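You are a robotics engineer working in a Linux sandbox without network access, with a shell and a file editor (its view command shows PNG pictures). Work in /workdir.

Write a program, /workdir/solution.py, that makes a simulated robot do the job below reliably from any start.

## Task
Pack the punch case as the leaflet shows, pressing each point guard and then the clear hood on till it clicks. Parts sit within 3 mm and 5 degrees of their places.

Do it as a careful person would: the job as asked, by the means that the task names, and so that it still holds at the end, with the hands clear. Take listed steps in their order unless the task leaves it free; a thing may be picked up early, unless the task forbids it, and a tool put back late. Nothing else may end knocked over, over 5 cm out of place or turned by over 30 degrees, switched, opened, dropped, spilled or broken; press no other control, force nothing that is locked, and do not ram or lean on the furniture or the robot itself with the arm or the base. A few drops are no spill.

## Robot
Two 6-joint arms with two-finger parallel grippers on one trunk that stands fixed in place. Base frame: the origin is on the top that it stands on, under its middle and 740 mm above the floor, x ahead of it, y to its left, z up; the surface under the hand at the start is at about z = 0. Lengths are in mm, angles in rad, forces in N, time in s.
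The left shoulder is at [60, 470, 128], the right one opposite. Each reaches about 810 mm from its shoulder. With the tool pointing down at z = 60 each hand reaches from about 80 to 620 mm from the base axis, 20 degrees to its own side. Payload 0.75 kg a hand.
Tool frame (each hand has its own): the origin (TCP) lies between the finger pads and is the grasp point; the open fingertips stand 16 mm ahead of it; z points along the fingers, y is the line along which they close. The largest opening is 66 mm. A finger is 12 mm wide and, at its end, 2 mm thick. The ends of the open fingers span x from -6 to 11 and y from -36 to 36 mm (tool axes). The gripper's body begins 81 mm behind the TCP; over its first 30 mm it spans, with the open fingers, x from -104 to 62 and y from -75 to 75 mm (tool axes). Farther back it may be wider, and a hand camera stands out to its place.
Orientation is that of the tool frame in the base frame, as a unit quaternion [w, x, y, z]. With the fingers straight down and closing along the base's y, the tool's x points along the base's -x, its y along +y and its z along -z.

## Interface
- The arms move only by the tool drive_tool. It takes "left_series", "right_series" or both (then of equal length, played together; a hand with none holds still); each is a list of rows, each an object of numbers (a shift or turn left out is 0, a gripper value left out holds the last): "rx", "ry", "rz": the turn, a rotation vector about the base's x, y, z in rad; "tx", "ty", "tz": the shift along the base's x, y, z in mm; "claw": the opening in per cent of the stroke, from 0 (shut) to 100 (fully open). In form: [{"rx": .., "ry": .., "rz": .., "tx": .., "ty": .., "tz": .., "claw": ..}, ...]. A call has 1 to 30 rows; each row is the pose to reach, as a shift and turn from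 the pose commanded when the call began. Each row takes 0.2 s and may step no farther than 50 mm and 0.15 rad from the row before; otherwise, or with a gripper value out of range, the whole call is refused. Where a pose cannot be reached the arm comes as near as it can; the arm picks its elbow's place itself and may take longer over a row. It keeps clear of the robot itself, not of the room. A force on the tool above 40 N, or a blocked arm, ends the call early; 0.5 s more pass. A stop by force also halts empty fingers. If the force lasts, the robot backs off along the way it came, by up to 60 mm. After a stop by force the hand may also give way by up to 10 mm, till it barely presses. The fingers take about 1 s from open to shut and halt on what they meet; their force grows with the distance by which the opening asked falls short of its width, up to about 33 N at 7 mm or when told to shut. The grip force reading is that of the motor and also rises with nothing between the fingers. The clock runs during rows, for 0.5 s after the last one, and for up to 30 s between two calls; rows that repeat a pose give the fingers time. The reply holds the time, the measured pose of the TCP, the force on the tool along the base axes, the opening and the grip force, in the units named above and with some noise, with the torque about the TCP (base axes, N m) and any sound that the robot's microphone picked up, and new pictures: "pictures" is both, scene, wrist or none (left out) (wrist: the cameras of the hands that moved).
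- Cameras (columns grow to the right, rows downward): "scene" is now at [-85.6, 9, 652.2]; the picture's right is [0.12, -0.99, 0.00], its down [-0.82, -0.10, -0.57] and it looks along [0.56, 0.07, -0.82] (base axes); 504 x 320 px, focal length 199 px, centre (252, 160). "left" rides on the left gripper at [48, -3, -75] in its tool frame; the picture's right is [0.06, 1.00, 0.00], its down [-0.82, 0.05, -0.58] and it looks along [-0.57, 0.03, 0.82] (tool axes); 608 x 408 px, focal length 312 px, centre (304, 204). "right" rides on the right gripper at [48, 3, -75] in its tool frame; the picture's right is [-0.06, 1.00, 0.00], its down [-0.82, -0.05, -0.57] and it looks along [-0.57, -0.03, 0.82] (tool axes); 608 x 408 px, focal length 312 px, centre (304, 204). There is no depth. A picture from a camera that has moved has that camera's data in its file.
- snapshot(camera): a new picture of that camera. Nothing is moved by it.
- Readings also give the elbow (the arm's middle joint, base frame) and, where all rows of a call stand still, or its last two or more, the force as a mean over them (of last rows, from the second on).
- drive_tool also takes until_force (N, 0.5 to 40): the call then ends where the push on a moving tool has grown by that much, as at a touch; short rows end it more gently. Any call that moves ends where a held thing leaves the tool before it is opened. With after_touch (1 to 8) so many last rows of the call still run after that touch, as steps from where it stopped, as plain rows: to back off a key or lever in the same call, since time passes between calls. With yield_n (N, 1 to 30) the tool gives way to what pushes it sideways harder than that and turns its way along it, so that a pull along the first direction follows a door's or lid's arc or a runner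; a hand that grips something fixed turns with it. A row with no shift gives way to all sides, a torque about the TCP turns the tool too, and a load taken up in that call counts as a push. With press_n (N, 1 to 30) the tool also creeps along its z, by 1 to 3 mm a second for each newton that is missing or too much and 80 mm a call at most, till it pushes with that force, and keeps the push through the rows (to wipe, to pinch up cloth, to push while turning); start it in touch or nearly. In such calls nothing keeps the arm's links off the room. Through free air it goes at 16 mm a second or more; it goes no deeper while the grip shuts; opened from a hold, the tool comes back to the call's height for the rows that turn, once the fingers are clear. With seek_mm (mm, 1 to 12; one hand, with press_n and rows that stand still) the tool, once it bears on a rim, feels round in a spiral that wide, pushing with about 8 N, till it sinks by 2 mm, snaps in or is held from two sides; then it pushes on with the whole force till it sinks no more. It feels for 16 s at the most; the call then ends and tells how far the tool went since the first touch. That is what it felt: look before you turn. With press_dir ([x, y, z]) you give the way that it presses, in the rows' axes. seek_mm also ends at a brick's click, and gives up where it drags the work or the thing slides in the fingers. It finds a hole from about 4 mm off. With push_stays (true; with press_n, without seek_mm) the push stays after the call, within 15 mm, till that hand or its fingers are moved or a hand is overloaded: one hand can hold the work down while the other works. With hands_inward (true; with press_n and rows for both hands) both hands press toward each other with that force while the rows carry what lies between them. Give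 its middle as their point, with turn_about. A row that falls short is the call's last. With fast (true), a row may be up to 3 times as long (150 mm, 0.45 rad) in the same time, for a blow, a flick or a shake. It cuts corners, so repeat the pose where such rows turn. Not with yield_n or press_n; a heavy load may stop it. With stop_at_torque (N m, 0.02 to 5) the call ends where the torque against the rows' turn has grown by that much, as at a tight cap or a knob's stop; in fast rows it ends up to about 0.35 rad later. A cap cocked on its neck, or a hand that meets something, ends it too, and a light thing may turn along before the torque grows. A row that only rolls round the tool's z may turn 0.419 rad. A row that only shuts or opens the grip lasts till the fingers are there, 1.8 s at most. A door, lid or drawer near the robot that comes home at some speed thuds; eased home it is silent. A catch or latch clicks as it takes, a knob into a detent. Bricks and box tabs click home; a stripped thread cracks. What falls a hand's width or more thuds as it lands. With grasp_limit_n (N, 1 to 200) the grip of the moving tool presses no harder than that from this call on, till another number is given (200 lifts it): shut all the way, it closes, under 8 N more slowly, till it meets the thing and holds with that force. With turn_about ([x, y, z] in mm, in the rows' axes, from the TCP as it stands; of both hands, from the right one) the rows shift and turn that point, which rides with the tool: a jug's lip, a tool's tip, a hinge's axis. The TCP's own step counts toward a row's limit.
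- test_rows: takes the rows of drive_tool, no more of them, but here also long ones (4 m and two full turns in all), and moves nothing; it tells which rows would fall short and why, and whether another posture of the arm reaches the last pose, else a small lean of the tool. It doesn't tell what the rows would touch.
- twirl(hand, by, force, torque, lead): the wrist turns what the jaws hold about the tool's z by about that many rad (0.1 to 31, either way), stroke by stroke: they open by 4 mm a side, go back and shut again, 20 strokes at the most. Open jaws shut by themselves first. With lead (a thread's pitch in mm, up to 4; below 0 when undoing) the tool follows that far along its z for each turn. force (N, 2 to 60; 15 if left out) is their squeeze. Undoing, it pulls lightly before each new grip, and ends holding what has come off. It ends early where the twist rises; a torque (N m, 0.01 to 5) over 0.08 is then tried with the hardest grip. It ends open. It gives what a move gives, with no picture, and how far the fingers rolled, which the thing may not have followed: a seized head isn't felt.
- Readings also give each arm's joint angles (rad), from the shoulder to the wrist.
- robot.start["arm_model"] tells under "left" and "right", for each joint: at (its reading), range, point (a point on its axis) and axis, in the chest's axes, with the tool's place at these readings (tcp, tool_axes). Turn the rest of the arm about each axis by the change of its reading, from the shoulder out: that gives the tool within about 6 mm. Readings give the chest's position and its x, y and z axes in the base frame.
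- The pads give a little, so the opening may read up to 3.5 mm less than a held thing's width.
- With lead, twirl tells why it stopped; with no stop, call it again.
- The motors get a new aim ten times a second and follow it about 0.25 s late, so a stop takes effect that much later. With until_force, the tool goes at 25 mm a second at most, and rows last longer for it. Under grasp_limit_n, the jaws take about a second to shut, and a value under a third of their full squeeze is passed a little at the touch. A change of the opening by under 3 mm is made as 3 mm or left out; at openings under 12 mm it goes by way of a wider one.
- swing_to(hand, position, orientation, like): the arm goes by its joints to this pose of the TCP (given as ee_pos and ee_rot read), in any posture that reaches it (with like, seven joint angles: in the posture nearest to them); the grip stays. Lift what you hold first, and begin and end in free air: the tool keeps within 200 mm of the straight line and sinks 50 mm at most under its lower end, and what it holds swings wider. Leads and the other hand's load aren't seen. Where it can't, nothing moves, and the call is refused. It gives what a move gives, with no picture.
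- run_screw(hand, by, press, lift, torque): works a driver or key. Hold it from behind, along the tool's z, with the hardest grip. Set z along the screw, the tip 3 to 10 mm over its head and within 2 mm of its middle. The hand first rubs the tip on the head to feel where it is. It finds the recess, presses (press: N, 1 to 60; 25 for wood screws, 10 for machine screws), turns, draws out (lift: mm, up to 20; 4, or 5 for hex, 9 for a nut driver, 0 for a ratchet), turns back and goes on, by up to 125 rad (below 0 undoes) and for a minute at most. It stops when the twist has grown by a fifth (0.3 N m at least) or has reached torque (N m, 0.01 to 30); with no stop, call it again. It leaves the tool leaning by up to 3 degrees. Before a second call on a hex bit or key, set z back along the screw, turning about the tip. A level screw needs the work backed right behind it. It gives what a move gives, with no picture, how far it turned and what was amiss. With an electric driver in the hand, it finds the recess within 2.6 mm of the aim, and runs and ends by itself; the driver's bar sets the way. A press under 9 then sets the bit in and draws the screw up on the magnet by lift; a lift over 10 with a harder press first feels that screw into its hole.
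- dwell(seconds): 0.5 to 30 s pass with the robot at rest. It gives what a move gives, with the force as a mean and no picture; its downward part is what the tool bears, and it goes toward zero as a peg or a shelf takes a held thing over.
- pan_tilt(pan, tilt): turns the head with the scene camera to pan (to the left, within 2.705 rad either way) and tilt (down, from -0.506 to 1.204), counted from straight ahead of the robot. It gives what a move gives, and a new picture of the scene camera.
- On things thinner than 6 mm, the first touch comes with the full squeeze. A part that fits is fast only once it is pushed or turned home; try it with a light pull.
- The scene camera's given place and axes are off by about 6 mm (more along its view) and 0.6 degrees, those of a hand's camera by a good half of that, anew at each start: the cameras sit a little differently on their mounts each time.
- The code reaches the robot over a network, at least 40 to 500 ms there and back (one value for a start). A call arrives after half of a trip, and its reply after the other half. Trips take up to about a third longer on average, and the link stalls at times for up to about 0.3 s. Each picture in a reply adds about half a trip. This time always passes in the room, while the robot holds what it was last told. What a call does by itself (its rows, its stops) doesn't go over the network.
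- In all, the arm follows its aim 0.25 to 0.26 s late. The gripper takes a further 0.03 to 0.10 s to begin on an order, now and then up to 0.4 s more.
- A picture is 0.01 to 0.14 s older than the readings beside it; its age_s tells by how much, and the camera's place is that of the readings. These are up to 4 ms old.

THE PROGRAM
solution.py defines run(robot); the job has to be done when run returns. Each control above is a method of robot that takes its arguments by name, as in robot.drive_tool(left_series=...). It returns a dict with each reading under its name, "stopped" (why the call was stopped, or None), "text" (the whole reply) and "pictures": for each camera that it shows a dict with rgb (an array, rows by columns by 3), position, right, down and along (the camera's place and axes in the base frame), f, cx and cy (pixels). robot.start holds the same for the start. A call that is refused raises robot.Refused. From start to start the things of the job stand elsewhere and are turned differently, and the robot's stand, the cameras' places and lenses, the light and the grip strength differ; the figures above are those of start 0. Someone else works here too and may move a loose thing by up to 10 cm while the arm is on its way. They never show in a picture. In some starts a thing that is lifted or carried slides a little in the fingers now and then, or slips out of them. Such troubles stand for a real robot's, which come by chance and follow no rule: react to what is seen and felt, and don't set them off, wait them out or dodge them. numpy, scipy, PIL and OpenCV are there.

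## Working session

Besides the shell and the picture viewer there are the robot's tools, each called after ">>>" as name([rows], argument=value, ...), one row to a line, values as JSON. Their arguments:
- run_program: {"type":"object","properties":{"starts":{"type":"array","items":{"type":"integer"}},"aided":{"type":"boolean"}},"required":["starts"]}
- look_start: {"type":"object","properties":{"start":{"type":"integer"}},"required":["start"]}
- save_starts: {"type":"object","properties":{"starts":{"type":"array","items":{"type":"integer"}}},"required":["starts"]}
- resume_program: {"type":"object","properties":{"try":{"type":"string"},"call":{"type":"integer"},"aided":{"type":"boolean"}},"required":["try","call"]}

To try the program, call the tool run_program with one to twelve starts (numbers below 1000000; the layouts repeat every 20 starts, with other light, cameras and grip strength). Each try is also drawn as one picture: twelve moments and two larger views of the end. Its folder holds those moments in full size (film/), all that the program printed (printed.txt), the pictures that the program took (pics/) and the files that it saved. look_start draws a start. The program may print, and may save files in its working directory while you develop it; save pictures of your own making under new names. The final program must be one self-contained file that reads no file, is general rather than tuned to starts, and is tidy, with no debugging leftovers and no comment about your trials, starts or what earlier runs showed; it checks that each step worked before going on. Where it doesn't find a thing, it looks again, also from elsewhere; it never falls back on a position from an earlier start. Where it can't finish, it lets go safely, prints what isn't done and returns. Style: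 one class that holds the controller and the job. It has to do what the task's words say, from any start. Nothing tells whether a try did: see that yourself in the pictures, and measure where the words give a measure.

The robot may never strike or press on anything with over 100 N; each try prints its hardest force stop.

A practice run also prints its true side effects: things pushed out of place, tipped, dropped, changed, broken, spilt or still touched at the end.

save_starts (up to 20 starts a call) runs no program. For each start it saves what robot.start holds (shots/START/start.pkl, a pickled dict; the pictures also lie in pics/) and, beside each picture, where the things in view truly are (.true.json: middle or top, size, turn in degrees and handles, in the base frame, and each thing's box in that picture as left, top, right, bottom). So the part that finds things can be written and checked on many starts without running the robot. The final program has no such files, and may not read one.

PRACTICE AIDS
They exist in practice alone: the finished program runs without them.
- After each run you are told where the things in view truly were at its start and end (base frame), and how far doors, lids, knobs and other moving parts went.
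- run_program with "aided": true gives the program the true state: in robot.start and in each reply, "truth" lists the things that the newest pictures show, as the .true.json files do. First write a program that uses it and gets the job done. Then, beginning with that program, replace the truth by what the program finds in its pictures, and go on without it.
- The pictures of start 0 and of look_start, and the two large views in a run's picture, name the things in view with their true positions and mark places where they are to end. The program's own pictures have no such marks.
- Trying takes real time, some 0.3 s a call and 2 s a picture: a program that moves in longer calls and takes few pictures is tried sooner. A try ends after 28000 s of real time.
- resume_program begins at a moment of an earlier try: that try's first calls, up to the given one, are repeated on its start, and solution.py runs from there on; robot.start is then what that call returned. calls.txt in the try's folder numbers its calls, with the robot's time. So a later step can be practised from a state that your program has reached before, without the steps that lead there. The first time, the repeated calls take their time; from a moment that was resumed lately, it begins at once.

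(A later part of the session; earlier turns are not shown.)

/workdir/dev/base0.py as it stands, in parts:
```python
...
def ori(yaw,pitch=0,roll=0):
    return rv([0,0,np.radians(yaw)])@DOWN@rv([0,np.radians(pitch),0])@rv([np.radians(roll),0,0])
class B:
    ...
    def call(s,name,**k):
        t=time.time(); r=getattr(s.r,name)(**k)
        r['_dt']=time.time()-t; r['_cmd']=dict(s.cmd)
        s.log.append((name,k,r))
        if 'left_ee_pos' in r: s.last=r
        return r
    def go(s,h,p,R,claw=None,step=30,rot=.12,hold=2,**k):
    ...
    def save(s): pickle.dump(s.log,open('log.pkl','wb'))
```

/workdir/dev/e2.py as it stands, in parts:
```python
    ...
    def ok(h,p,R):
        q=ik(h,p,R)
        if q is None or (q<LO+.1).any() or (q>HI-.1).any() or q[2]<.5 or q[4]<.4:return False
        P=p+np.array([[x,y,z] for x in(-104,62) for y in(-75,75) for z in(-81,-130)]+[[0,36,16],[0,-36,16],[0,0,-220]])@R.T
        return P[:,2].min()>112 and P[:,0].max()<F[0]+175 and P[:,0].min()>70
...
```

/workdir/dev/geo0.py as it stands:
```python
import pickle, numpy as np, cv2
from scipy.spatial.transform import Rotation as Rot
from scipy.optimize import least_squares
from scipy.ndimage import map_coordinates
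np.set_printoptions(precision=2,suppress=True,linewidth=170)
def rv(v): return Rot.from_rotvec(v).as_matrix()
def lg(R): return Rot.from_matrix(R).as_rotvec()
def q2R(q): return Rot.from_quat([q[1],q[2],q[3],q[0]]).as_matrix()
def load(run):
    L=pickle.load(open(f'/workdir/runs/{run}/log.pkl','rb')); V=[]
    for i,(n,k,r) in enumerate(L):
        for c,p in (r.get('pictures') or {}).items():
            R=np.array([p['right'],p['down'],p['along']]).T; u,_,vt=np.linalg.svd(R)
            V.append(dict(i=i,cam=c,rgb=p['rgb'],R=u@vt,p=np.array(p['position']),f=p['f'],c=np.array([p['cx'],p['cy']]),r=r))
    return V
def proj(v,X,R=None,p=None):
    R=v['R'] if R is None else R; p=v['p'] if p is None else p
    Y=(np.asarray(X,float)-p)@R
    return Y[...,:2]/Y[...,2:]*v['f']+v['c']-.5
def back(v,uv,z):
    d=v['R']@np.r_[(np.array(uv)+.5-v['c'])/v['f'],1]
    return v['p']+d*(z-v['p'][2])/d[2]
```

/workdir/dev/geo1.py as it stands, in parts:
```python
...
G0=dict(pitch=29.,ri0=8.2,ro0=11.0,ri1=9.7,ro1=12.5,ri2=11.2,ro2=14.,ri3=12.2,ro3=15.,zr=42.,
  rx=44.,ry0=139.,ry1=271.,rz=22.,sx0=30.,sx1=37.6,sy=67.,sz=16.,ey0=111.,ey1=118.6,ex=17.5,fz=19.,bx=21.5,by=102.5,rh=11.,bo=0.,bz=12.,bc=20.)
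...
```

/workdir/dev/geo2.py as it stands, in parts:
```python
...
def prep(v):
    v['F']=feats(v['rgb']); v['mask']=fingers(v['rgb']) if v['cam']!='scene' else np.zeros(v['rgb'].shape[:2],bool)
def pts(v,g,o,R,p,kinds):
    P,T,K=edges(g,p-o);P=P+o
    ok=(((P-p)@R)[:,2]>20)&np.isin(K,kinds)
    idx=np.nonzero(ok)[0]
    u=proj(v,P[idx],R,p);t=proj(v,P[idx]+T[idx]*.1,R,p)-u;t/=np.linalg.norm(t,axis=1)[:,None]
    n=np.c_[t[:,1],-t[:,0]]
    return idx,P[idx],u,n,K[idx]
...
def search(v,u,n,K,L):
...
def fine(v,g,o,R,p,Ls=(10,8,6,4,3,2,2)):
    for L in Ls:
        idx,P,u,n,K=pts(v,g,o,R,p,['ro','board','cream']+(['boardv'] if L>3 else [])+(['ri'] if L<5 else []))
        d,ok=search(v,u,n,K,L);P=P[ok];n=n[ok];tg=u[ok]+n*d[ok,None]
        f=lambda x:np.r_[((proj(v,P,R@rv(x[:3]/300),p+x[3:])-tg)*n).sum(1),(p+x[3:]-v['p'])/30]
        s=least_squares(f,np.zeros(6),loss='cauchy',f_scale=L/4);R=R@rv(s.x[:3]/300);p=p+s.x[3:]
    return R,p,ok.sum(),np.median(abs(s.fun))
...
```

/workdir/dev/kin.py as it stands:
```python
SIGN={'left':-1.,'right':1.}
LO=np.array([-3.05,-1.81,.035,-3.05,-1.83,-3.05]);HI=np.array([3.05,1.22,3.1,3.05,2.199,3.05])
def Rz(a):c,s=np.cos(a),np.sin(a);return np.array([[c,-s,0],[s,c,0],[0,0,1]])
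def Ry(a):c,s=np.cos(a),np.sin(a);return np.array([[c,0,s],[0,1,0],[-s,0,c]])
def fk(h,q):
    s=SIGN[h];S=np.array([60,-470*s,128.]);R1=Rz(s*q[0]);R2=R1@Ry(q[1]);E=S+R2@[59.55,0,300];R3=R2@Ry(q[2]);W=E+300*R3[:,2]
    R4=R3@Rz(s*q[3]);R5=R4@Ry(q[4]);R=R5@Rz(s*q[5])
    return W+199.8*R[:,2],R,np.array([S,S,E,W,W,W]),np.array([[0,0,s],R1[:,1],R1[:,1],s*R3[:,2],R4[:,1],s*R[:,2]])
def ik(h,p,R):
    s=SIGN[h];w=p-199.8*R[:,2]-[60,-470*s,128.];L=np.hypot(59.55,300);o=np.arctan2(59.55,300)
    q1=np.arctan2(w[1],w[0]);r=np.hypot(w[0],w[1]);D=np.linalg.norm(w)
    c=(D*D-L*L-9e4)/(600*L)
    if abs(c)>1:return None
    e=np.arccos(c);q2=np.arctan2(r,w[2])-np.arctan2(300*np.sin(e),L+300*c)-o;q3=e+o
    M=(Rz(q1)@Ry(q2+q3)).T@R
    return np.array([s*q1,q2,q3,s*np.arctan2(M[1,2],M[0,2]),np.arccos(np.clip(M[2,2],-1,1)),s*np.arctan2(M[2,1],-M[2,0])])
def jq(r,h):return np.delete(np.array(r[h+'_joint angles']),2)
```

```bash
cd /workdir/dev; python3 - <<'E'
import re
s=open('geo1.py').read()
s=re.sub(r"G0=dict\(.*?bc=20\.\)","""G0=dict(pitch=29.,ri0=8.2,ro0=11.0,ri1=9.7,ro1=12.5,ri2=11.25,ro2=14.,ri3=12.2,ro3=15.,zr=42.,
  rx=44.1,ry0=138.8,ry1=271.2,rz=21.45,sx0=30.,sx1=37.5,sy=67.,sz=16.45,ey0=111.,ey1=118.45,ex=17.5,fz=19.6,bx=21.5,by=102.5,rh=11.,bo=-.28,bz=11.,bc=20.)""",s,flags=re.S)
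open('geo1.py','w').write(s)
E
cat > geo5.py <<'E'
from geo2 import *
VV=pickle.load(open('/workdir/v/VV.pkl','rb'));out=[]
for v in VV:
    prep(v);R,p,n,e=fine(v,G0,v['o'],v['Rt'],v['pt'],(5,3,2,1.5))
    idx,P,u,nn,K=pts(v,G0,v['o'],R,p,['ro','ri','board','cream']);d,ok=search(v,u,nn,K,1.5);ok&=abs(d)<.8
    f=lambda x:(proj(v,P[ok],rv(x[:3])@R,p+x[3:])*nn[ok]).sum(1)
    J=np.array([(f(e*1e-5)-f(e*0))*1e5 for e in np.eye(6)]).T
    out.append(dict(run=v['run'],i=v['i'],cam=v['cam'],R=v['R'],p=v['p'],Rt=R,pt=p,H=J.T@J,n=ok.sum(),r={k:x for k,x in v['r'].items() if k!='pictures'}))
    del v['F']
pickle.dump(out,open('/workdir/v/poses.pkl','wb'))
E
time python3 geo5.py
cat > geo6.py <<'E'
from geo0 import *
exec(open('kin.py').read())
D=pickle.load(open('/workdir/v/poses.pkl','rb'))
def grav(h,q):
    p,R,P,A=fk(h,q);f=(P[3]-P[2])/300;z=R[:,2]
    C=np.array([P[1]+(P[2]-P[1])*.72,P[2]+f*106,P[2]+f*251,P[3]+z*47,P[3]+z*105-R[:,0]*21]);m=np.array([.8,.79,.32,.41,.71])
    first=[0,0,1,2,3,4]
    return np.array([sum(m[k]*9.81*-np.cross(A[j],C[k]-P[j])[2] for k in range(first[j],5))/1000 for j in range(6)])
for run in sorted({d['run'] for d in D}):
  for h in('left','right'):
    S=[d for d in D if d['run']==run and d['cam']==h and d['n']>170]
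    for d in S:
        d['q']=jq(d['r'],h);d['g']=grav(h,d['q']);p,R,_,_=fk(h,d['q']);d['Rc']=R.T@d['R'];d['pc']=R.T@(d['p']-p)
        C=np.linalg.inv(d['H'])*1.0+np.diag([.0007**2]*3+[.2**2]*3);d['W']=np.linalg.cholesky(np.linalg.inv(C)).T
    Rc=Rot.from_matrix([d['Rc'] for d in S]).mean().as_matrix();pc=np.mean([d['pc'] for d in S],0)
    def err(x,d):
        dq=np.radians(x[:6]+x[6:12]*d['g']+x[12:18]*np.tanh(d['g']/.05)+x[30:36]*d['s'])
        p,R,P,_=fk(h,d['q']+dq);Rb=rv(np.radians(x[24:27]));p=P[0]+Rb@(p-P[0])+x[27:30];R=Rb@R
        return np.r_[lg(R@Rc@rv(np.radians(x[18:21]))@d['Rt'].T),p+R@(pc+x[21:24])-d['pt']]
    for d in S:
        qc=ik(h,*d['r']['_cmd'][h]);d['s']=np.tanh((qc-d['q'])/.003)
    print(run,h,len(S),pc,np.std([d['pc'] for d in S],0))
    for name,sg in [('off+cam',[3]*6+[1e-4]*12+[.5]*3+[3]*3+[1e-4]*12),('+comp',[3]*6+[1]*6+[1e-4]*6+[.5]*3+[3]*3+[1e-4]*12),('+play',[3]*6+[1]*12+[.5]*3+[3]*3+[1e-4]*12),('+base',[3]*6+[1]*12+[.5]*3+[3]*3+[.5]*3+[3]*3+[1e-4]*6),('+dir',[3]*6+[1]*12+[.5]*3+[3]*3+[.5]*3+[3]*3+[.5]*6)]:
        sg=np.array(sg);s=least_squares(lambda x:np.r_[np.concatenate([d['W']@err(x*sg,d) for d in S]),x],np.zeros(36),loss='soft_l1',f_scale=2,max_nfev=15);x=s.x*sg
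        E=np.array([err(x,d) for d in S]);print('  ',name,'cost %.0f'%s.cost,np.degrees(np.median(abs(E[:,:3]),0)),np.median(abs(E[:,3:]),0))
    print('   off',x[:6],'comp',x[6:12],'play',x[12:18],'\n   cam',x[18:24],'base',x[24:30],'dir',x[30:])
E
time python3 geo6.py
```

```text
004_start14 left 30 [ 47.92  -2.93 -74.47] [0.28 0.2  0.28]
   off+cam cost 172 [0.07 0.1  0.06] [0.34 0.35 0.3 ]
   +comp cost 150 [0.07 0.08 0.04] [0.28 0.36 0.26]
   +play cost 147 [0.06 0.09 0.04] [0.26 0.32 0.25]
   +base cost 90 [0.04 0.09 0.05] [0.32 0.21 0.33]
   +dir cost 84 [0.04 0.07 0.04] [0.29 0.23 0.32]
   off [-0.16 -0.36 -0.08  0.54  0.47 -1.52] comp [ 0.   -0.   -0.03 -0.15 -0.37  0.07] play [ 0.   -0.04 -0.01 -0.    0.04 -0.08] 
   cam [-0.39 -0.1   0.04 -0.79 -2.13  4.01] base [-0.01  0.47  0.    0.55  0.38 -1.91] dir [ 0.    0.02  0.01 -0.03 -0.   -0.08]
004_start14 right 26 [ 48.2    2.26 -75.25] [0.58 0.65 0.38]
   off+cam cost 155 [0.05 0.11 0.05] [0.34 0.6  0.45]
   +comp cost 110 [0.05 0.1  0.03] [0.36 0.48 0.33]
   +play cost 107 [0.06 0.1  0.03] [0.39 0.48 0.35]
   +base cost 224 [0.11 0.17 0.04] [0.7  0.65 0.33]
   +dir cost 166 [0.06 0.05 0.15] [0.47 0.45 0.28]
   off [-0.06 -0.86  0.26  0.74 -1.06  3.88] comp [0.   0.03 0.03 0.41 0.32 0.  ] play [-0.   -0.1   0.03  0.04  0.    0.08] 
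   cam [-0.03  0.14  0.15  4.39  3.08 -2.83] base [ 0.12  0.1  -0.   -1.12  0.14  1.73] dir [ 0.01  0.01  0.04 -0.08  0.01  0.  ]
004_start19 left 28 [ 47.89  -2.85 -74.33] [0.27 0.19 0.31]
   off+cam cost 711 [0.08 0.16 0.06] [0.62 0.79 0.28]
   +comp cost 667 [0.1  0.12 0.06] [0.6  0.64 0.28]
   +play cost 667 [0.11 0.12 0.05] [0.59 0.65 0.28]
   +base cost 572 [0.05 0.05 0.05] [0.16 0.15 0.24]
   +dir cost 567 [0.05 0.04 0.04] [0.15 0.11 0.24]
   off [ 1.16 -0.32  0.21 -3.55 -1.32  1.44] comp [ 0.    0.01 -0.09  0.39  0.21 -0.01] play [ 0.   -0.04  0.02 -0.03 -0.04  0.07] 
   cam [-0.24 -0.38 -0.27 -1.76 -1.51  0.83] base [ 0.19  0.3  -0.03 -5.25 -2.92 -0.41] dir [ 0.02 -0.02 -0.03  0.01 -0.03  0.01]
004_start19 right 26 [ 48.68   3.45 -75.57] [0.59 0.4  0.37]
   off+cam cost 181 [0.05 0.11 0.05] [0.38 0.71 0.36]
   +comp cost 138 [0.08 0.07 0.03] [0.22 0.59 0.28]
   +play cost 136 [0.09 0.07 0.04] [0.22 0.59 0.26]
   +base cost 52 [0.04 0.04 0.04] [0.28 0.14 0.23]
   +dir cost 50 [0.04 0.04 0.04] [0.26 0.14 0.27]
   off [ 0.21 -0.09 -0.6  -0.53 -1.41 -0.8 ] comp [ 0.   -0.01  0.06 -0.12 -0.11  0.05] play [ 0.   -0.01 -0.07 -0.02  0.01 -0.06] 
   cam [ 0.02 -0.21 -0.15  0.42 -0.86  1.52] base [-0.16  0.26  0.01 -6.07  0.33 -1.3 ] dir [ 0.02  0.01  0.    0.    0.   -0.02]
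004_start5 left 30 [ 47.81  -2.86 -74.4 ] [0.22 0.22 0.23]
   off+cam cost 187 [0.09 0.16 0.04] [0.73 0.55 0.4 ]
   +comp cost 161 [0.08 0.16 0.05] [0.74 0.4  0.31]
   +play cost 160 [0.07 0.18 0.05] [0.74 0.39 0.31]
   +base cost 54 [0.04 0.04 0.03] [0.11 0.18 0.16]
   +dir cost 52 [0.04 0.04 0.03] [0.11 0.16 0.15]
   off [ 0.79  0.01  0.   -2.63 -0.64 -0.6 ] comp [-0.    0.    0.05 -0.02 -0.13  0.03] play [ 0.    0.    0.    0.01  0.01 -0.05] 
   cam [ 0.23 -0.25 -0.13  1.57 -1.03 -5.21] base [ 0.18 -0.27 -0.02 -0.83 -2.41 -0.46] dir [ 0.01 -0.01  0.    0.02 -0.01  0.01]
004_start5 right 31 [ 48.17   2.1  -75.37] [0.37 0.3  0.34]
   off+cam cost 81 [0.04 0.07 0.03] [0.31 0.21 0.16]
   +comp cost 76 [0.04 0.07 0.03] [0.28 0.22 0.17]
   +play cost 72 [0.03 0.08 0.03] [0.3  0.2  0.17]
   +base cost 50 [0.03 0.04 0.03] [0.2  0.11 0.15]
   +dir cost 48 [0.03 0.04 0.03] [0.2  0.11 0.15]
   off [-0.36  0.24  0.37  1.15 -0.14  1.3 ] comp [ 0.   -0.01 -0.04 -0.04 -0.14  0.05] play [ 0.    0.03  0.04 -0.    0.05 -0.01] 
   cam [-0.09  0.28  0.23  2.87  0.59  0.25] base [ 0.06 -0.35 -0.01  0.35 -1.07 -0.06] dir [-0.02  0.    0.   -0.09  0.05 -0.09]
real	0m19.793s
user	0m18.980s
sys	0m0.633s

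real	0m47.075s
user	0m46.628s
sys	0m0.070s
```

```bash
cd /workdir/dev; cat > trk.py <<'E'
from geo0 import *
exec(open('kin.py').read())
src=open('geo6.py').read();exec(src[src.index('def grav'):src.index('for run in')])
for run in['004_start5','004_start14','004_start19']:
    L=pickle.load(open(f'/workdir/runs/{run}/log.pkl','rb'))
    for h in('left','right'):
        rows=[];C=[];prev=None
        for n,k,r in L[1:]:
            qc=ik(h,*r['_cmd'][h]);q=jq(r,h);p=np.array(r[h+'_ee_pos']);R=q2R(r[h+'_ee_rot'])
            if h+'_series' in k and h in (r.get('pictures')or{}):
                pc=r['pictures'][h];Rc=np.array([pc['right'],pc['down'],pc['along']]).T;pf,Rf,_,_=fk(h,q)
                C.append(np.r_[pf-p,1e3*lg(Rf@R.T),R.T@(pc['position']-p),1e3*lg(R.T@Rc),1e3*lg(Rf.T@Rc)])
                N=len(k[h+'_series']);rw=k[h+'_series'];a=rw[max(N-5,0)];b=rw[-1];g=lambda x,ks:np.array([x[t] for t in ks])
                p1,R1=r['_cmd'][h];p0=p1-g(b,['tx','ty','tz'])+g(a,['tx','ty','tz']);R0=rv(g(a,['rx','ry','rz']))@rv(g(b,['rx','ry','rz'])).T@R1
                rows.append(np.r_[(qc-q)*1e3,(qc-ik(h,p0,R0))*1e3,grav(h,q)])
        C=np.array(C);print(run,h,'fk-ee',C[:,:6].mean(0),C[:,:6].std(0),'cam',C[:,6:9].mean(0),C[:,6:].std(0))
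        rows=np.array(rows);o=[]
        for j in range(6):
            m=abs(rows[:,6+j])>6;s=np.sign(rows[m,6+j]);A=np.c_[s,rows[m,12+j],np.ones(m.sum())];x=np.linalg.lstsq(A,rows[m,j],rcond=None)[0]
            o.append(f'j{j}: {x[0]:.1f}s{x[1]:+.2f}g{x[2]:+.1f} ({np.std(A@x-rows[m,j]):.1f})')
        print('    ',' | '.join(o))
print(np.c_[rows[:,[1,7,13,2,8,14,0,6]]][:16])
E
python3 trk.py
```

```text
004_start5 left fk-ee [ 0.01  0.11  0.03  0.26  0.13 -0.53] [0.24 0.22 0.27 1.11 1.11 1.  ] cam [ 47.87  -2.8  -74.44] [0.16 0.13 0.19 1.73 1.22 1.03 1.74 1.16 0.75]
     j0: 0.6s+0.00g+1.8 (7.4) | j1: 14.5s-1.22g+3.7 (11.6) | j2: 6.6s-11.04g+60.4 (15.9) | j3: -2.2s-41.07g-5.9 (16.8) | j4: 8.5s+9.11g-17.1 (15.9) | j5: -4.1s-535.87g-1.2 (12.9)
004_start5 right fk-ee [-0.03 -0.05 -0.15 -0.69  0.09  0.53] [0.23 0.23 0.26 1.15 1.3  0.92] cam [ 48.12   2.16 -75.26] [0.44 0.27 0.27 1.02 1.35 0.94 0.76 0.98 0.76]
     j0: 3.2s+0.00g+10.3 (3.9) | j1: 17.6s-4.79g+26.9 (7.8) | j2: 5.6s-7.73g+53.5 (12.0) | j3: 1.1s-8.36g-19.2 (6.2) | j4: 6.2s+7.79g-27.7 (9.2) | j5: 3.6s-348.48g+16.5 (6.6)
004_start14 left fk-ee [-0.06  0.02 -0.11  0.62  0.08 -0.85] [0.23 0.21 0.3  1.46 1.09 0.89] cam [ 47.85  -2.94 -74.4 ] [0.21 0.16 0.13 1.16 0.77 0.79 1.28 0.95 1.01]
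     j0: 1.3s+0.00g+7.0 (4.3) | j1: 17.9s-3.53g+18.1 (9.4) | j2: 3.6s-20.59g+109.9 (15.0) | j3: 3.9s-5.82g-12.0 (6.8) | j4: -5.4s-30.38g-21.3 (14.4) | j5: -0.4s-132.35g+7.6 (8.5)
004_start14 right fk-ee [-0.04  0.05 -0.02  0.34  0.64  0.47] [0.26 0.23 0.34 1.5  1.18 1.03] cam [ 48.3    2.3  -75.19] [0.54 0.62 0.33 1.06 1.61 0.88 1.08 1.46 0.94]
     j0: 0.9s+0.00g-0.5 (6.5) | j1: 14.2s-0.83g+4.0 (9.8) | j2: 7.2s+15.17g-75.1 (14.9) | j3: 1.1s-27.59g-2.8 (13.3) | j4: 5.4s+4.10g-6.5 (13.4) | j5: -2.2s-243.90g-1.0 (11.1)
004_start19 left fk-ee [-0.08 -0.01  0.01 -0.25  0.25 -0.6 ] [0.24 0.21 0.35 1.41 1.18 0.8 ] cam [ 47.95  -2.82 -74.34] [0.22 0.19 0.17 1.17 0.97 0.68 0.97 1.04 0.76]
     j0: 1.5s+0.00g+2.5 (6.5) | j1: 20.6s-4.56g+39.9 (10.8) | j2: 9.5s+2.88g-10.0 (16.9) | j3: -1.2s-19.14g-5.8 (15.9) | j4: 7.7s-8.17g-13.9 (17.2) | j5: -2.5s-306.67g+3.7 (12.7)
004_start19 right fk-ee [-0.12 -0.04 -0.15 -0.12  1.    0.99] [0.24 0.23 0.25 1.35 1.07 1.02] cam [ 48.66   3.47 -75.41] [0.51 0.41 0.29 0.72 1.07 0.89 0.98 0.83 0.95]
     j0: 2.5s+0.00g-5.0 (4.2) | j1: 17.6s-3.01g+19.7 (6.2) | j2: 7.2s-5.12g+25.4 (7.5) | j3: 3.1s-10.37g+9.0 (10.0) | j4: 6.4s+10.43g-5.8 (6.7) | j5: 1.1s-143.22g-8.5 (6.3)
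[[  16.14   12.46    8.52    1.55   35.36    4.83   -4.17  -43.02]
 [  14.35   47.56    9.63  -18.64  -90.51    4.87    1.78   50.92]
 [  11.48   18.61   11.24   -8.58    0.66    4.63    5.55    8.43]
 [ -29.3   -57.5     9.04   11.7    98.08    4.65    2.43  -13.47]
 [   4.1    -2.02    9.47   -4.11  -22.74    4.81    0.35  -13.88]
 [ -13.16   -9.56    9.55    8.73   28.24    4.62   -7.4   -11.46]
 [   1.92   72.43   10.97   -2.38 -125.9     4.69   -3.45   46.01]
 [ -35.61  -67.69   10.33   11.18  156.31    4.73   -8.18  -22.06]
 [   5.15   22.44   10.29   -8.24  -35.      4.69   -5.23    2.47]
 [ -25.1   -50.08    7.55   16.35   51.66    4.79  -12.82  -91.46]
 [   5.76   47.84    8.41   -6.31  -32.03    4.62   -7.78   77.44]
 [ -12.02  -70.06    5.26    4.62   51.21    4.92  -13.24  -11.5 ]
 [  13.4   130.27   11.26  -19.16 -177.7     4.89   -8.43  -29.2 ]
 [ -30.64  -42.42   10.61    5.3    37.88    4.72   -4.34   -3.19]
 [ -20.71  -56.05    8.25    6.08   71.87    4.67   -2.19   -4.04]
 [  -6.1    68.88   11.39   12.39 -121.85    4.63   -4.7    18.02]]
```

```bash
cd /workdir; cat > dev/e3.py <<'E'
def run(robot):
    b=B(robot);h='right'
    def gq(q,n=1,hold=2,**k):
        p,R,_,_=fk(h,q);p0,R0=b.cmd[h];d=p-p0;w=lg(R@R0.T)
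        rows=[dict(zip(('tx','ty','tz','rx','ry','rz'),map(float,np.r_[d,w]*min(1,i/n)))) for i in range(1,n+1+hold)]
        b.cmd[h]=(p,R);return b.call('drive_tool',**{h+'_series':rows},**k)
    try:
        b.go('left',[150,420,280],ori(0))
        b.go(h,[260,-60,160],ori(70,-20))
        for i in range(6):b.call('dwell',seconds=1)
        q0=ik(h,*b.cmd[h])
        for j in range(6):
            for a in [10,20,30,40,30,20,10,0,-10,-20,-30,-40,-20,0]:
                q=q0.copy();q[j]+=a/1e3;gq(q)
        for ax in range(3):
            for a in [2,4,6,8,10,8,6,4,2,0,-2,-4,-6,-8,-10,-5,0]:
                b.go(h,np.array([260,-60,160.])+np.eye(3)[ax]*a,ori(70,-20))
    finally: b.save(); print('\n'*3000)
E
cat dev/base0.py dev/kin.py dev/e3.py > solution.py
```

```text
(no output)
```

>>> run_program(starts=[2])

```text
start 2: the program ran to its end; ended at 175 s after 143 calls; force stops 0; side effects: none; picture: runs/005_start2/film.png
truly, at the start (base frame, mm): small order punch middle [264.0, 167.0, 48.0], turned -90.0 degrees; small order punch middle [316.0, 215.0, 48.0], turned -90.0 degrees; medium order punch middle [264.0, 263.0, 48.0], turned -90.0 degrees; medium order punch middle [316.0, 167.0, 48.0], turned -90.0 degrees; large order punch middle [406.0, 221.0, 47.0], turned 109.0 degrees; large order punch middle [375.0, 285.0, 47.0], turned -121.0 degrees; silica gel canister middle [429.0, -177.0, 36.0], turned 142.0 degrees; red point guard middle [252.0, -297.0, 7.0], turned -55.0 degrees; red point guard middle [195.0, -177.0, 19.0], turned -167.0 degrees; yellow point guard middle [207.0, 73.0, 20.0], turned -78.0 degrees; yellow point guard middle [357.0, -201.0, 20.0], turned 136.0 degrees; green point guard middle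 [362.0, -255.0, 24.0], turned -56.0 degrees; green point guard middle [344.0, -61.0, 24.0], turned -105.0 degrees; clear case hood middle [395.0, 10.0, 53.0], turned -90.0 degrees; case foot middle [290.0, 10.0, 27.0], turned -90.0 degrees; punch case board middle [310.0, 10.0, 11.0], turned -90.0 degrees
truly, at the end (base frame, mm): small order punch middle [264.0, 167.0, 48.0], turned -90.0 degrees; small order punch middle [316.0, 215.0, 48.0], turned -90.0 degrees; medium order punch middle [264.0, 263.0, 48.0], turned -90.0 degrees; medium order punch middle [316.0, 167.0, 48.0], turned -90.0 degrees; large order punch middle [406.0, 221.0, 47.0], turned 109.0 degrees; large order punch middle [375.0, 285.0, 47.0], turned -121.0 degrees; red point guard middle [252.0, -297.0, 7.0], turned -55.0 degrees; red point guard middle [195.0, -177.0, 19.0], turned -167.0 degrees; yellow point guard middle [207.0, 73.0, 20.0], turned -78.0 degrees; green point guard middle [362.0, -255.0, 24.0], turned -56.0 degrees; green point guard middle [344.0, -61.0, 24.0], turned -105.0 degrees; clear case hood middle [395.0, 10.0, 53.0], turned -90.0 degrees; case foot middle [290.0, 10.0, 27.0], turned -90.0 degrees; punch case board middle [310.0, 10.0, 11.0], turned -90.0 degrees; punch case leaflet middle [567.0, 96.0, 133.0], turned -88.0 degrees
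```

```bash
cd /workdir/dev; cat > trk2.py <<'E'
from geo0 import *
import sys,glob
exec(open('kin.py').read())
np.set_printoptions(precision=1,linewidth=200)
L=pickle.load(open(sorted(glob.glob('/workdir/runs/*/log.pkl'))[-1],'rb'));h='right'
q0=ik(h,*L[2][2]['_cmd'][h]);print(q0)
for n,k,r in L[2:9]:print(r['clock'],(jq(r,h)-q0)*1e3,np.array(r[h+'_ee_pos']),r[h+'_ft_force'])
i=9
for j in range(6):
    Q=np.array([(jq(r,h)-q0)*1e3 for n,k,r in L[i:i+14]]);print('joint',j,Q[:,j].round(),'others at end',Q[-1].round(),'range',np.ptp(Q,axis=0).round());i+=14
for ax in range(3):
    P=np.array([np.array(r[h+'_ee_pos'])-[260,-60,160] for n,k,r in L[i:i+17]]);print(ax);print(P.T);i+=17
E
python3 trk2.py
```

```text
[ 1.1  0.1  1.7  0.1  1.  -0.1]
6.4 [-12.5  24.4 -13.1  21.6  26.2 -13.4] [261.6 -61.5 151.9] [9.2, 14.1, 1.3]
7.9 [-12.5  22.4 -12.1  21.6  26.2 -13.4] [261.3 -61.7 152. ] [8.0, 14.8, 0.9]
9.5 [-12.5  22.4 -10.1  22.6  26.2 -18.4] [260.8 -61.8 152.1] [8.6, 14.6, 1.4]
11.1 [-12.5  21.4 -10.1  22.6  24.2 -18.4] [260.6 -62.  152.2] [7.9, 13.8, 1.9]
12.6 [-11.5  21.4  -8.1  22.6  24.2 -18.4] [260.5 -62.1 152.3] [7.4, 11.7, 0.7]
14.2 [-11.5  21.4  -8.1  22.6  24.2 -18.4] [260.4 -62.2 152.4] [6.0, 11.1, -0.7]
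15.8 [-11.5  19.4  -8.1  22.6  24.2 -18.4] [260.2 -62.2 152.6] [6.1, 11.3, -0.2]
joint 0 [ -1.   6.  18.  28.  23.  13.   6.  -5. -15. -27. -33. -50. -29. -12.] others at end [-12.  12.  -1.  23.  17. -18.] range [78.  7.  5.  7.  7. 12.]
joint 1 [ 12.  12.  15.  22.  22.  22.  22.  17.   8.   1.  -9. -21. -21. -16.] others at end [-10. -16.  -1.  30.  19. -25.] range [ 0. 43.  0.  7.  7.  8.]
joint 2 [  2.  14.  27.  32.  32.  27.  14.   7.  -6. -19. -24. -34. -27.  -5.] others at end [-12. -13.  -5.  27.  19. -29.] range [ 2.  3. 66.  3.  4.  4.]
joint 3 [ 32.  46.  55.  63.  63.  53.  37.  30.  22.   9.   2. -12.  -1.  22.] others at end [-10.  -9.  -3.  22.  19. -20.] range [ 2.  4.  2. 75.  4.  9.]
joint 4 [ 23.  38.  47.  49.  50.  50.  31.  19.  16.   7.  -5. -16.   0.  16.] others at end [-10.  -9.  -3.  27.  16. -25.] range [ 2.  0.  2.  7. 66.  7.]
joint 5 [-11.  -4.   3.  17.   6.   1.  -3. -17. -17. -39. -48. -60. -46. -24.] others at end [-12.  -7.  -0.  25.  16. -24.] range [ 2.  2.  3.  7.  3. 77.]
0
[[ -1.1   0.6   2.9   4.9   6.3   6.5   5.4   3.2   1.3  -0.5  -2.2  -3.9  -6.6  -7.8 -10.3  -7.4  -3.1]
 [ -2.9  -3.4  -3.8  -3.7  -3.5  -3.5  -2.8  -1.9  -2.1  -2.1  -1.6  -2.   -1.3  -1.6  -2.   -3.3  -4.1]
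 [  2.7   2.9   3.9   5.1   5.3   5.3   5.4   5.    3.4   2.6   1.8   0.6  -0.5  -1.9  -4.1  -3.8  -2.2]]
1
[[ -2.   -1.5  -0.7  -0.8  -1.2  -1.2  -1.   -1.9  -1.3  -1.8  -1.6  -1.9  -2.1  -2.4  -2.   -1.4  -1.6]
 [ -2.5  -1.3   0.9   3.1   5.    5.1   4.9   3.2   0.4  -1.4  -3.1  -4.7  -6.8  -8.8 -10.5  -9.1  -4.5]
 [  0.4   2.6   4.6   4.1   5.    4.9   4.2   1.9  -1.1  -3.7  -5.8  -6.3  -7.1  -6.5  -6.7  -4.2   1.4]]
2
[[-1.2 -1.2 -1.5 -1.1 -1.4 -1.4 -1.4 -0.6 -0.7 -0.8 -0.8 -0.9 -0.9 -1.  -0.9 -1.4 -1.9]
 [-4.3 -4.4 -4.3 -3.9 -4.1 -3.9 -3.6 -2.2 -2.1 -2.2 -2.6 -2.7 -2.9 -2.8 -2.4 -3.  -4.1]
 [ 2.7  3.9  5.1  6.9  8.   8.3  8.6  9.1  7.7  6.5  3.9  2.8  0.8 -0.3 -0.5 -1.   0.8]]
```

```bash
cd /workdir/dev; cat > trk3.py <<'E'
from geo0 import *
import sys,glob
exec(open('kin.py').read())
np.set_printoptions(precision=1,linewidth=200)
L=pickle.load(open('/workdir/runs/005_start2/log.pkl','rb'));h='right'
def tau(r):
    p,R,P,A=fk(h,jq(r,h));F=np.array(r.get(h+'_mean force',r[h+'_ft_force']));M=np.array(r[h+'_moment'])
    return np.cross(A,p-P)@F/1e3+A@M
T=np.array([tau(r) for n,k,r in L[2:]]);D=np.array([ik(h,*r['_cmd'][h])-jq(r,h) for n,k,r in L[2:]])
for j in range(6):
    A=np.c_[D[:,j],np.ones(len(D))];x=np.linalg.lstsq(A,T[:,j],rcond=None)[0];print(j,x.round(2).tolist(),np.std(A@x-T[:,j]).round(3),np.std(T[:,j]).round(3),np.corrcoef(D[:,j],T[:,j])[0,1].round(2))
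for j in range(6):
    s=slice(7+14*j,21+14*j);print(j,D[s,j]*1e3,'\n ',np.array2string(T[s,j],precision=2))
print(D[-51:].T[[0,3,4,5]].round(3)*1e3)
print(open('/workdir/runs/005_start2/calls.txt').read()[:900])
E
python3 trk3.py
```

```text
0 [-74.24, 0.69] 0.28 0.323 -0.5
1 [-31.02, 0.12] 1.145 1.207 -0.32
2 [-450.08, 0.32] 1.642 2.859 -0.82
3 [-8.8, -0.25] 0.109 0.111 -0.2
4 [147.57, 2.51] 1.456 1.565 0.37
5 [0.08, -0.0] 0.038 0.038 0.01
0 [10.5 13.5 11.5 11.5  6.5  6.5  3.5  4.5  4.5  6.5  2.5  9.5  8.5 11.5] 
  [-0.53 -0.44 -0.69 -0.83  0.3   0.08  0.26 -0.04  0.28  0.17  0.23  0.03 -0.48 -0.42]
1 [ -2.4   7.6  14.6  17.6   7.6  -2.4 -12.4 -17.4 -18.4 -21.4 -21.4 -19.4   0.6  15.6] 
  [-0.27 -1.23 -1.13 -1.13  0.54  0.21  1.17  2.81  1.85  2.53  2.27  1.77 -0.41 -0.07]
2 [ 8.1  6.1  3.1  8.1 -1.9 -6.9 -3.9 -6.9 -3.9 -0.9 -5.9 -5.9  7.1  5.1] 
  [-1.65 -2.47 -2.46 -2.13  2.62  4.42  4.65  4.43  4.68  3.85  4.04  4.67 -2.31 -1.88]
3 [-21.6 -25.6 -24.6 -22.6 -32.6 -32.6 -26.6 -29.6 -31.6 -28.6 -31.6 -27.6 -18.6 -21.6] 
  [-0.1  -0.09 -0.14 -0.16  0.07  0.07 -0.06  0.05  0.06  0.13  0.06  0.06 -0.21 -0.14]
4 [-13.2 -18.2 -17.2  -9.2 -20.2 -30.2 -21.2 -19.2 -26.2 -27.2 -25.2 -24.2 -20.2 -16.2] 
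  [-0.58  0.32 -0.34 -0.67  1.    0.72 -0.03 -0.76  0.34  0.32 -0.12  0.14  0.88 -0.01]
5 [21.4 24.4 27.4 23.4 24.4 19.4 13.4 17.4  7.4 19.4 18.4 20.4 26.4 24.4] 
  [-0.03 -0.05 -0.09 -0.05 -0.03  0.03  0.03  0.05  0.08  0.09 -0.02  0.02 -0.07 -0.05]
[[  7.   5.   6.   7.   6.  10.  12.  10.  10.  12.  10.  14.  11.  12.  12.   9.   8.  10.  12.  14.  14.  14.  12.   9.   7.   8.   8.   7.   7.   5.   5.   7.  13.  13.  13.  13.  13.  12.  12.
   12.  12.  12.  12.  12.  12.  12.  12.  12.  12.  12.  12.]
 [-25. -25. -24. -24. -25. -26. -28. -26. -27. -29. -28. -28. -28. -29. -29. -26. -25. -26. -27. -28. -29. -28. -27. -26. -25. -26. -25. -26. -25. -24. -25. -24. -27. -29. -29. -29. -27. -27. -28.
  -27. -27. -27. -27. -27. -26. -26. -26. -26. -26. -26. -27.]
 [-15. -14. -14. -12. -13. -14. -16. -17. -18. -19. -20. -20. -20. -19. -18. -15. -12. -10. -11. -12. -10. -12. -14. -16. -18. -17. -19. -19. -21. -21. -21. -21. -17. -12. -11. -11. -11. -12. -11.
  -18. -23. -21. -20. -21. -21. -22. -19. -21. -23. -11. -14.]
 [ 19.  17.  19.  19.  17.  23.  24.  22.  22.  22.  21.  24.  22.  25.  23.  22.  18.  21.  24.  26.  25.  24.  22.  19.  17.  20.  18.  20.  17.  17.  18.  18.  24.  24.  25.  23.  24.  22.  22.
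   22.  22.  21.  21.  20.  20.  20.  19.  19.  18.  19.  20.]]
1 3.2 s drive_tool
2 6.4 s drive_tool
3 7.9 s dwell
4 9.5 s dwell
5 11.1 s dwell
6 12.6 s dwell
7 14.2 s dwell
8 15.8 s dwell
9 16.9 s drive_tool
10 18.1 s drive_tool
11 19.3 s drive_tool
12 20.4 s drive_tool
13 21.6 s drive_tool
14 22.8 s drive_tool
15 24.0 s drive_tool
16 25.1 s drive_tool
17 26.3 s drive_tool
18 27.5 s drive_tool
19 28.7 s drive_tool
20 29.8 s drive_tool
21 31.0 s drive_tool
22 32.2 s drive_tool
23 33.4 s drive_tool
24 34.5 s drive_tool
25 35.7 s drive_tool
26 37.0 s drive_tool
27 38.1 s drive_tool
28 39.3 s drive_tool
29 40.5 s drive_tool
30 41.7 s drive_tool
31 42.9 s drive_tool
32 44.0 s drive_tool
33 45.2 s drive_tool
34 46.4 s drive_tool
35 47.6 s drive_tool
36 48.8 s drive_tool
37 49.9 s drive_tool
38 51.1 s drive_tool
39 52.3 s drive_tool
40 53.5 s drive_tool
41 54.6 s drive_tool
42 55.8 s drive_tool
43 57.0 s drive_tool
44 58.1 s drive_tool
45 59.3 s drive_too
```

```bash
cd /workdir; cat > dev/e4.py <<'E'
def run(robot):
    b=B(robot);h='right'
    def rel(d,w,hold=2):
        rows=[dict(zip(('tx','ty','tz','rx','ry','rz'),map(float,np.r_[d,w])))]*(1+hold)
        p,R=b.cmd[h];b.cmd[h]=(p+d,rv(w)@R);return b.call('drive_tool',**{h+'_series':rows})
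    try:
        b.go('left',[150,420,280],ori(0))
        P=np.array([260,-160,180.])
        b.go(h,P,ori(0))
        Z=np.zeros(3)
        for i in range(20):rel(Z,np.array([0,0,.002]))
        for i in range(12):rel(Z,np.array([0,0,-.007]))
        for i in range(15):rel(Z,np.array([.003,0,0]))
        for i in range(15):rel(np.array([.4,0,0]),Z)
        for i in range(4):
            b.go(h,P,ori(70,-20),hold=4);b.go(h,P+[0,0,30],ori(0),hold=4)
        for i in range(2):
            b.go(h,P,ori(70,-20),hold=4,rot=.06);b.go(h,P+[0,0,30],ori(0),hold=4,rot=.06)
        print(robot.test_rows(right_series=[dict(tx=10,rz=.3)]))
        print(robot.test_rows(right_series=[dict(tx=600,rz=.3)]))
    finally: b.save()
E
cat dev/base0.py dev/kin.py dev/e4.py | sed 's/^        print(len(s.log).*//' > solution.py
```

```text
(no output)
```

>>> run_program(starts=[2], aided=true)

```text
start 2: the program ran to its end; ended at 130 s after 78 calls; force stops 0; side effects: none; picture: runs/006_start2/film.png
truly, at the start (base frame, mm): small order punch middle [264.0, 167.0, 48.0], turned -90.0 degrees; small order punch middle [316.0, 215.0, 48.0], turned -90.0 degrees; medium order punch middle [264.0, 263.0, 48.0], turned -90.0 degrees; medium order punch middle [316.0, 167.0, 48.0], turned -90.0 degrees; large order punch middle [406.0, 221.0, 47.0], turned 109.0 degrees; large order punch middle [375.0, 285.0, 47.0], turned -121.0 degrees; silica gel canister middle [429.0, -177.0, 36.0], turned 142.0 degrees; red point guard middle [252.0, -297.0, 7.0], turned -55.0 degrees; red point guard middle [195.0, -177.0, 19.0], turned -167.0 degrees; yellow point guard middle [207.0, 73.0, 20.0], turned -78.0 degrees; yellow point guard middle [357.0, -201.0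, 20.0], turned 136.0 degrees; green point guard middle [362.0, -255.0, 24.0], turned -56.0 degrees; green point guard middle [344.0, -61.0, 24.0], turned -105.0 degrees; clear case hood middle [395.0, 10.0, 53.0], turned -90.0 degrees; case foot middle [290.0, 10.0, 27.0], turned -90.0 degrees; punch case board middle [310.0, 10.0, 11.0], turned -90.0 degrees
truly, at the end (base frame, mm): small order punch middle [264.0, 167.0, 48.0], turned -90.0 degrees; small order punch middle [316.0, 215.0, 48.0], turned -90.0 degrees; medium order punch middle [264.0, 263.0, 48.0], turned -90.0 degrees; medium order punch middle [316.0, 167.0, 48.0], turned -90.0 degrees; large order punch middle [406.0, 221.0, 47.0], turned 109.0 degrees; large order punch middle [375.0, 285.0, 47.0], turned -121.0 degrees; silica gel canister middle [429.0, -177.0, 36.0], turned 142.0 degrees; red point guard middle [252.0, -297.0, 7.0], turned -55.0 degrees; red point guard middle [195.0, -177.0, 19.0], turned -167.0 degrees; yellow point guard middle [207.0, 73.0, 20.0], turned -78.0 degrees; yellow point guard middle [357.0, -201.0, 20.0], turned 136.0 degrees; green point guard middle [362.0, -255.0, 24.0], turned -56.0 degrees; green point guard middle [344.0, -61.0, 24.0], turned -105.0 degrees; clear case hood middle [395.0, 10.0, 53.0], turned -90.0 degrees; case foot middle [290.0, 10.0, 27.0], turned -90.0 degrees; punch case board middle [310.0, 10.0, 11.0], turned -90.0 degrees
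e from here)', 'right hand would fall short': 'row 1 (row 1: the arm is stretched; short by 360.0 mm and 0.175 rad; no clear posture reaches the last pose from here)', 'truth': [{'name': 'small order punch', 'centre': [264.0, 167.0, 48.0], 'size': [14.0, 14.0, 70.0], 'yaw': -90.0, 'tilt': 0, 'foot_top_z': [13.0, 83.0]}, {'name': 'small order punch', 'centre': [316.0, 215.0, 48.0], 'size': [14.0, 14.0, 70.0], 'yaw': -90.0, 'tilt': 0, 'foot_top_z': [13.0, 83.0]}, {'name': 'medium order punch', 'centre': [264.0, 263.0, 48.0], 'size': [17.0, 17.0, 70.0], 'yaw': -90.0, 'tilt': 0, 'foot_top_z': [13.0, 83.0]}, {'name': 'medium order punch', 'centre': [316.0, 167.0, 48.0], 'size': [17.0, 17.0, 70.0], 'yaw': -90.0, 'tilt': 0, 'foot_top_z': [13.0, 83.0]}, {'name': 'large order punch', 'centre': [406.0, 221.0, 47.0], 'size': [20.0, 20.0, 70.0], 'yaw': 109.0, 'tilt': 0, 'foot_top_z': [12.0, 82.0]}, {'name': 'large order punch', 'centre': [375.0, 285.0, 47.0], 'size': [20.0, 20.0, 70.0], 'yaw': -121.0, 'tilt': 0, 'foot_top_z': [12.0, 82.0]}, {'name': 'silica gel canister', 'centre': [429.0, -177.0, 36.0], 'size': [22.0, 22.0, 48.0], 'yaw': 142.0, 'tilt': 0, 'foot_top_z': [12.0, 60.0]}, {'name': 'red point guard', 'centre': [252.0, -297.0, 7.0], 'size': [14.0, 14.0, 23.0], 'yaw': -55.0, 'tilt': 90, 'foot_top_z': [-3.0, 16.0]}, {'name': 'red point guard', 'centre': [195.0, -177.0, 19.0], 'size': [14.0, 14.0, 23.0], 'yaw': -167.0, 'tilt': 90, 'foot_top_z': [12.0, 26.0]}, {'name': 'yellow point guard', 'centre': [207.0, 73.0, 20.0], 'size': [17.0, 17.0, 23.0], 'yaw': -78.0, 'tilt': 90, 'foot_top_z': [12.0, 29.0]}, {'name': 'yellow point guard', 'centre': [357.0, -201.0, 20.0], 'size': [17.0, 17.0, 23.0], 'yaw': 136.0, 'tilt': 90, 'foot_top_z': [12.0, 29.0]}, {'name': 'green point guard',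 'centre': [362.0, -255.0, 24.0], 'size': [20.0, 20.0, 23.0], 'yaw': -56.0, 'tilt': 0, 'foot_top_z': [12.0, 35.0]}, {'name': 'green point guard', 'centre': [344.0, -61.0, 24.0], 'size': [20.0, 20.0, 23.0], 'yaw': -105.0, 'tilt': 0, 'foot_top_z': [12.0, 35.0]}, {'name': 'clear case hood', 'centre': [395.0, 10.0, 53.0], 'size': [213.0, 51.0, 81.0], 'yaw': -90.0, 'tilt': 0, 'foot_top_z': [12.0, 93.0]}, {'name': 'case foot', 'centre': [290.0, 10.0, 27.0], 'size': [220.0, 58.0, 30.0], 'yaw': -90.0, 'tilt': 0, 'foot_top_z': [12.0, 42.0]}, {'name': 'punch case board', 'centre': [310.0, 10.0, 11.0], 'size': [580.0, 260.0, 22.0], 'yaw': -90.0, 'tilt': 0, 'foot_top_z': [0.0, 22.0]}], 'pictures': {}}
```

```bash
cd /workdir/dev; cat > trk2.py <<'E'
from geo0 import *
import sys,glob
exec(open('kin.py').read())
np.set_printoptions(precision=1,linewidth=200)
L=pickle.load(open(sorted(glob.glob('/workdir/runs/*/log.pkl'))[-1],'rb'));h='right'
D=np.array([ik(h,*r['_cmd'][h])-jq(r,h) for n,k,r in L[2:]])*1e3
Q=np.array([jq(r,h) for n,k,r in L[2:]])*1e3
print(D[:33,5].round(),'\n',(Q[:33,5]-Q[0,5]).round())
print(D[33:48].T.round());print(D[48:63].T.round());print(D[63:].T.round())
E
python3 trk2.py
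```

```text
[  3.   1.  -3.  -1.  -3.  -5.  -0.  -2.  -4.  -1.  -3.  -5.  -3.  -5.  -4.  -4.  -6.  -5.  -7.  -9. -11.  -4.   3.  -0.   7.   2.   2.  -0.  -0.   3.   5.   5.   7.] 
 [  0.   0.   2.  -2.  -2.  -2.  -9.  -9.  -9. -14. -14. -14. -18. -18. -21. -23. -23. -26. -26. -26. -26. -26. -26. -16. -16.  -4.   3.  12.  19.  23.  28.  35.  40.]
[[ -1.  -2.  -3.  -3.  -4.  -2.  -3.  -4.  -5.  -4.  -3.  -4.  -4.  -5.  -6.]
 [ -1.  -0.  -2.  -4.  -5.  -5.  -6.  -8.  -9. -10. -10. -12.  -9. -10. -11.]
 [ -0.   2.   4.   6.   6.   3.   3.   1.   3.   4.   6.   6.   4.   6.   5.]
 [  2.   3.   5.   4.   5.   3.   5.   3.   5.   5.   2.   4.   3.   5.   2.]
 [-10. -13. -14. -14. -13.  -9. -11.  -7. -10. -13. -11. -14. -12. -15. -11.]
 [  1.  -0.  -4.  -3.  -4.  -3.  -4.  -4.  -6.  -5.  -4.  -5.  -5.  -6.  -6.]]
[[ -3.  -3.  -4.  -5.  -4.  -5.  -5.  -4.  -5.  -6.  -5.  -4.  -5.  -5.  -6.]
 [ -9.  -8.  -7.  -4.  -4.  -3.  -2.   0.   1.   2.   3.   3.   4.   5.   7.]
 [  2.   1.   1.  -0.  -1.  -0.  -1.  -2.  -3.  -4.  -2.  -3.  -4.  -4.  -5.]
 [  2.   2.   2.   3.   3.   3.   3.   3.   3.   3.   3.   3.   3.   3.   3.]
 [-11. -10. -10. -10. -10. -10.  -9.  -9.  -9.  -9.  -9.  -9.  -8.  -8.  -8.]
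 [ -5.  -6.  -5.  -6.  -6.  -7.  -8.  -4.  -5.  -6.  -5.  -5.  -6.  -7.  -8.]]
[[ 11.  -4.  13.  -4.   9.  -2.   7.  -6.  16.  -0.   9.  -4.]
 [-15.  24. -15.  21. -11.  21. -15.  24. -15.  21. -15.  23.]
 [ 19.  -7.  17.  -7.  13.  -3.  17.  -7.  15.  -3.  20.  -5.]
 [-27.   3. -29.   3. -22.   5. -17.   3. -29.  -2. -18.   2.]
 [-32.  -1. -30.  -3. -30.  -5. -32.  -1. -29.  -5. -36.  -3.]
 [ 21.   3.  21.  -2.  17.   5.   9.  -0.  26.   3.   9.   5.]]
```

```bash
cd /workdir
cat > dev/e5.py <<'E'
def run(robot):
    b=B(robot); rng=np.random.default_rng(1)
    F=np.array([t['centre'] for t in robot.start['truth'] if t['name']=='case foot'][0]);F[2]=0
    def ok(h,p,R):
        q=ik(h,p,R)
        if q is None or (q<LO+.1).any() or (q>HI-.1).any() or q[2]<.5 or q[4]<.4:return False
        P=p+np.array([[x,y,z] for x in(-104,62) for y in(-75,75) for z in(-81,-130)]+[[0,36,16],[0,-36,16],[0,0,-220]])@R.T
        return P[:,2].min()>112 and P[:,0].max()<F[0]+175 and P[:,0].min()>70
    def path(h,a,c):
        w=lg(c[1]@a[1].T);qs=None
        for f in np.linspace(0,1,12)[1:]:
            p=a[0]+(c[0]-a[0])*f;R=rv(w*f)@a[1]
            if not ok(h,p,R):return False
            q=ik(h,p,R)
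            if qs is not None and abs(q-qs).max()>.6:return False
            qs=q
        return True
    def gq(h,q,claw=None,**k):
        q0=ik(h,*b.cmd[h]);n=int(np.ceil(abs(q-q0).sum()/.11))+1
        if n>27:
            gq(h,(q+q0)/2,claw);return gq(h,q,claw,**k)
        p0,R0=b.cmd[h];rows=[]
        for i in range(1,n+4):
            p,R,_,_=fk(h,q0+(q-q0)*min(1,i/n));rows.append(dict(zip(('tx','ty','tz','rx','ry','rz'),map(float,np.r_[p-p0,lg(R@R0.T)]))))
        b.cmd[h]=(p,R);r=b.call('drive_tool',**{h+'_series':rows},**k)
    try:
        park={'left':[150,420,280],'right':[150,-420,280]}
        b.go('right',park['right'],ori(0))
        for h in('left','right'):
            sg=SIGN[h]; b.go(h,[F[0]-30,-120*sg,220],ori(30*sg))
            n=0
            for it in range(20000):
                R=ori(sg*rng.uniform(-60,150),rng.uniform(-35,50),rng.uniform(-20,20))
                tg=F+[rng.uniform(-40,30),-sg*rng.uniform(0,130),25]
                p=tg-R@np.array([-.57,0,.82])*rng.uniform(220,330)-R@[48,0,-75]
                if not .6<np.linalg.norm(lg(R@b.cmd[h][1].T))<1.3 or not path(h,b.cmd[h],(p,R)):continue
                b.go(h,p,R,pictures='wrist',claw=100,hold=3);n+=1
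                if n>=16:break
            b.go(h,[F[0]-30,-120*sg,240],b.cmd[h][1]);b.go(h,[F[0]-30,-200*sg,240],ori(45*sg));b.go(h,park[h],ori(0))
        b.go('left',[250,110,200],ori(0))
        for dist,z,pt in((-130,175,-55),(-210,260,-57)):
            b.go('right',[250,-250,200],ori(90,-40))
            b.go('right',[250,dist,z],ori(90,pt),claw=100)
            for claw in(100,25) if z<200 else (100,):
                for y in(-180,-150,-120,-90,-60,-30,0,30,60,90)[::1 if claw==100 else -1]:
                    b.go('left',[250,110,200],ori(y/2+b.yaw/2) if hasattr(b,'yaw') else ori(-90),claw=claw)
                    b.go('left',[250,110,200],ori(y),claw=claw,hold=5);b.yaw=y
                    b.call('snapshot',camera='right')
        b.go('left',[250,110,200],ori(0))
        b.go('right',[250,-250,200],ori(90,-40))
        for claw in(100,75,50,25,0):
            b.go('left',[250,110,200],ori(0),claw=claw,hold=6,pictures='wrist')
            b.go('right',[250,-250,200],ori(90,-40),claw=claw,hold=6,pictures='wrist')
    finally: b.save()
E
cat dev/base0.py dev/kin.py dev/e5.py | sed 's/^        print(len(s.log).*/        r["stopped"] and print(r["stopped"])/' > solution.py
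```

```text
(no output)
```

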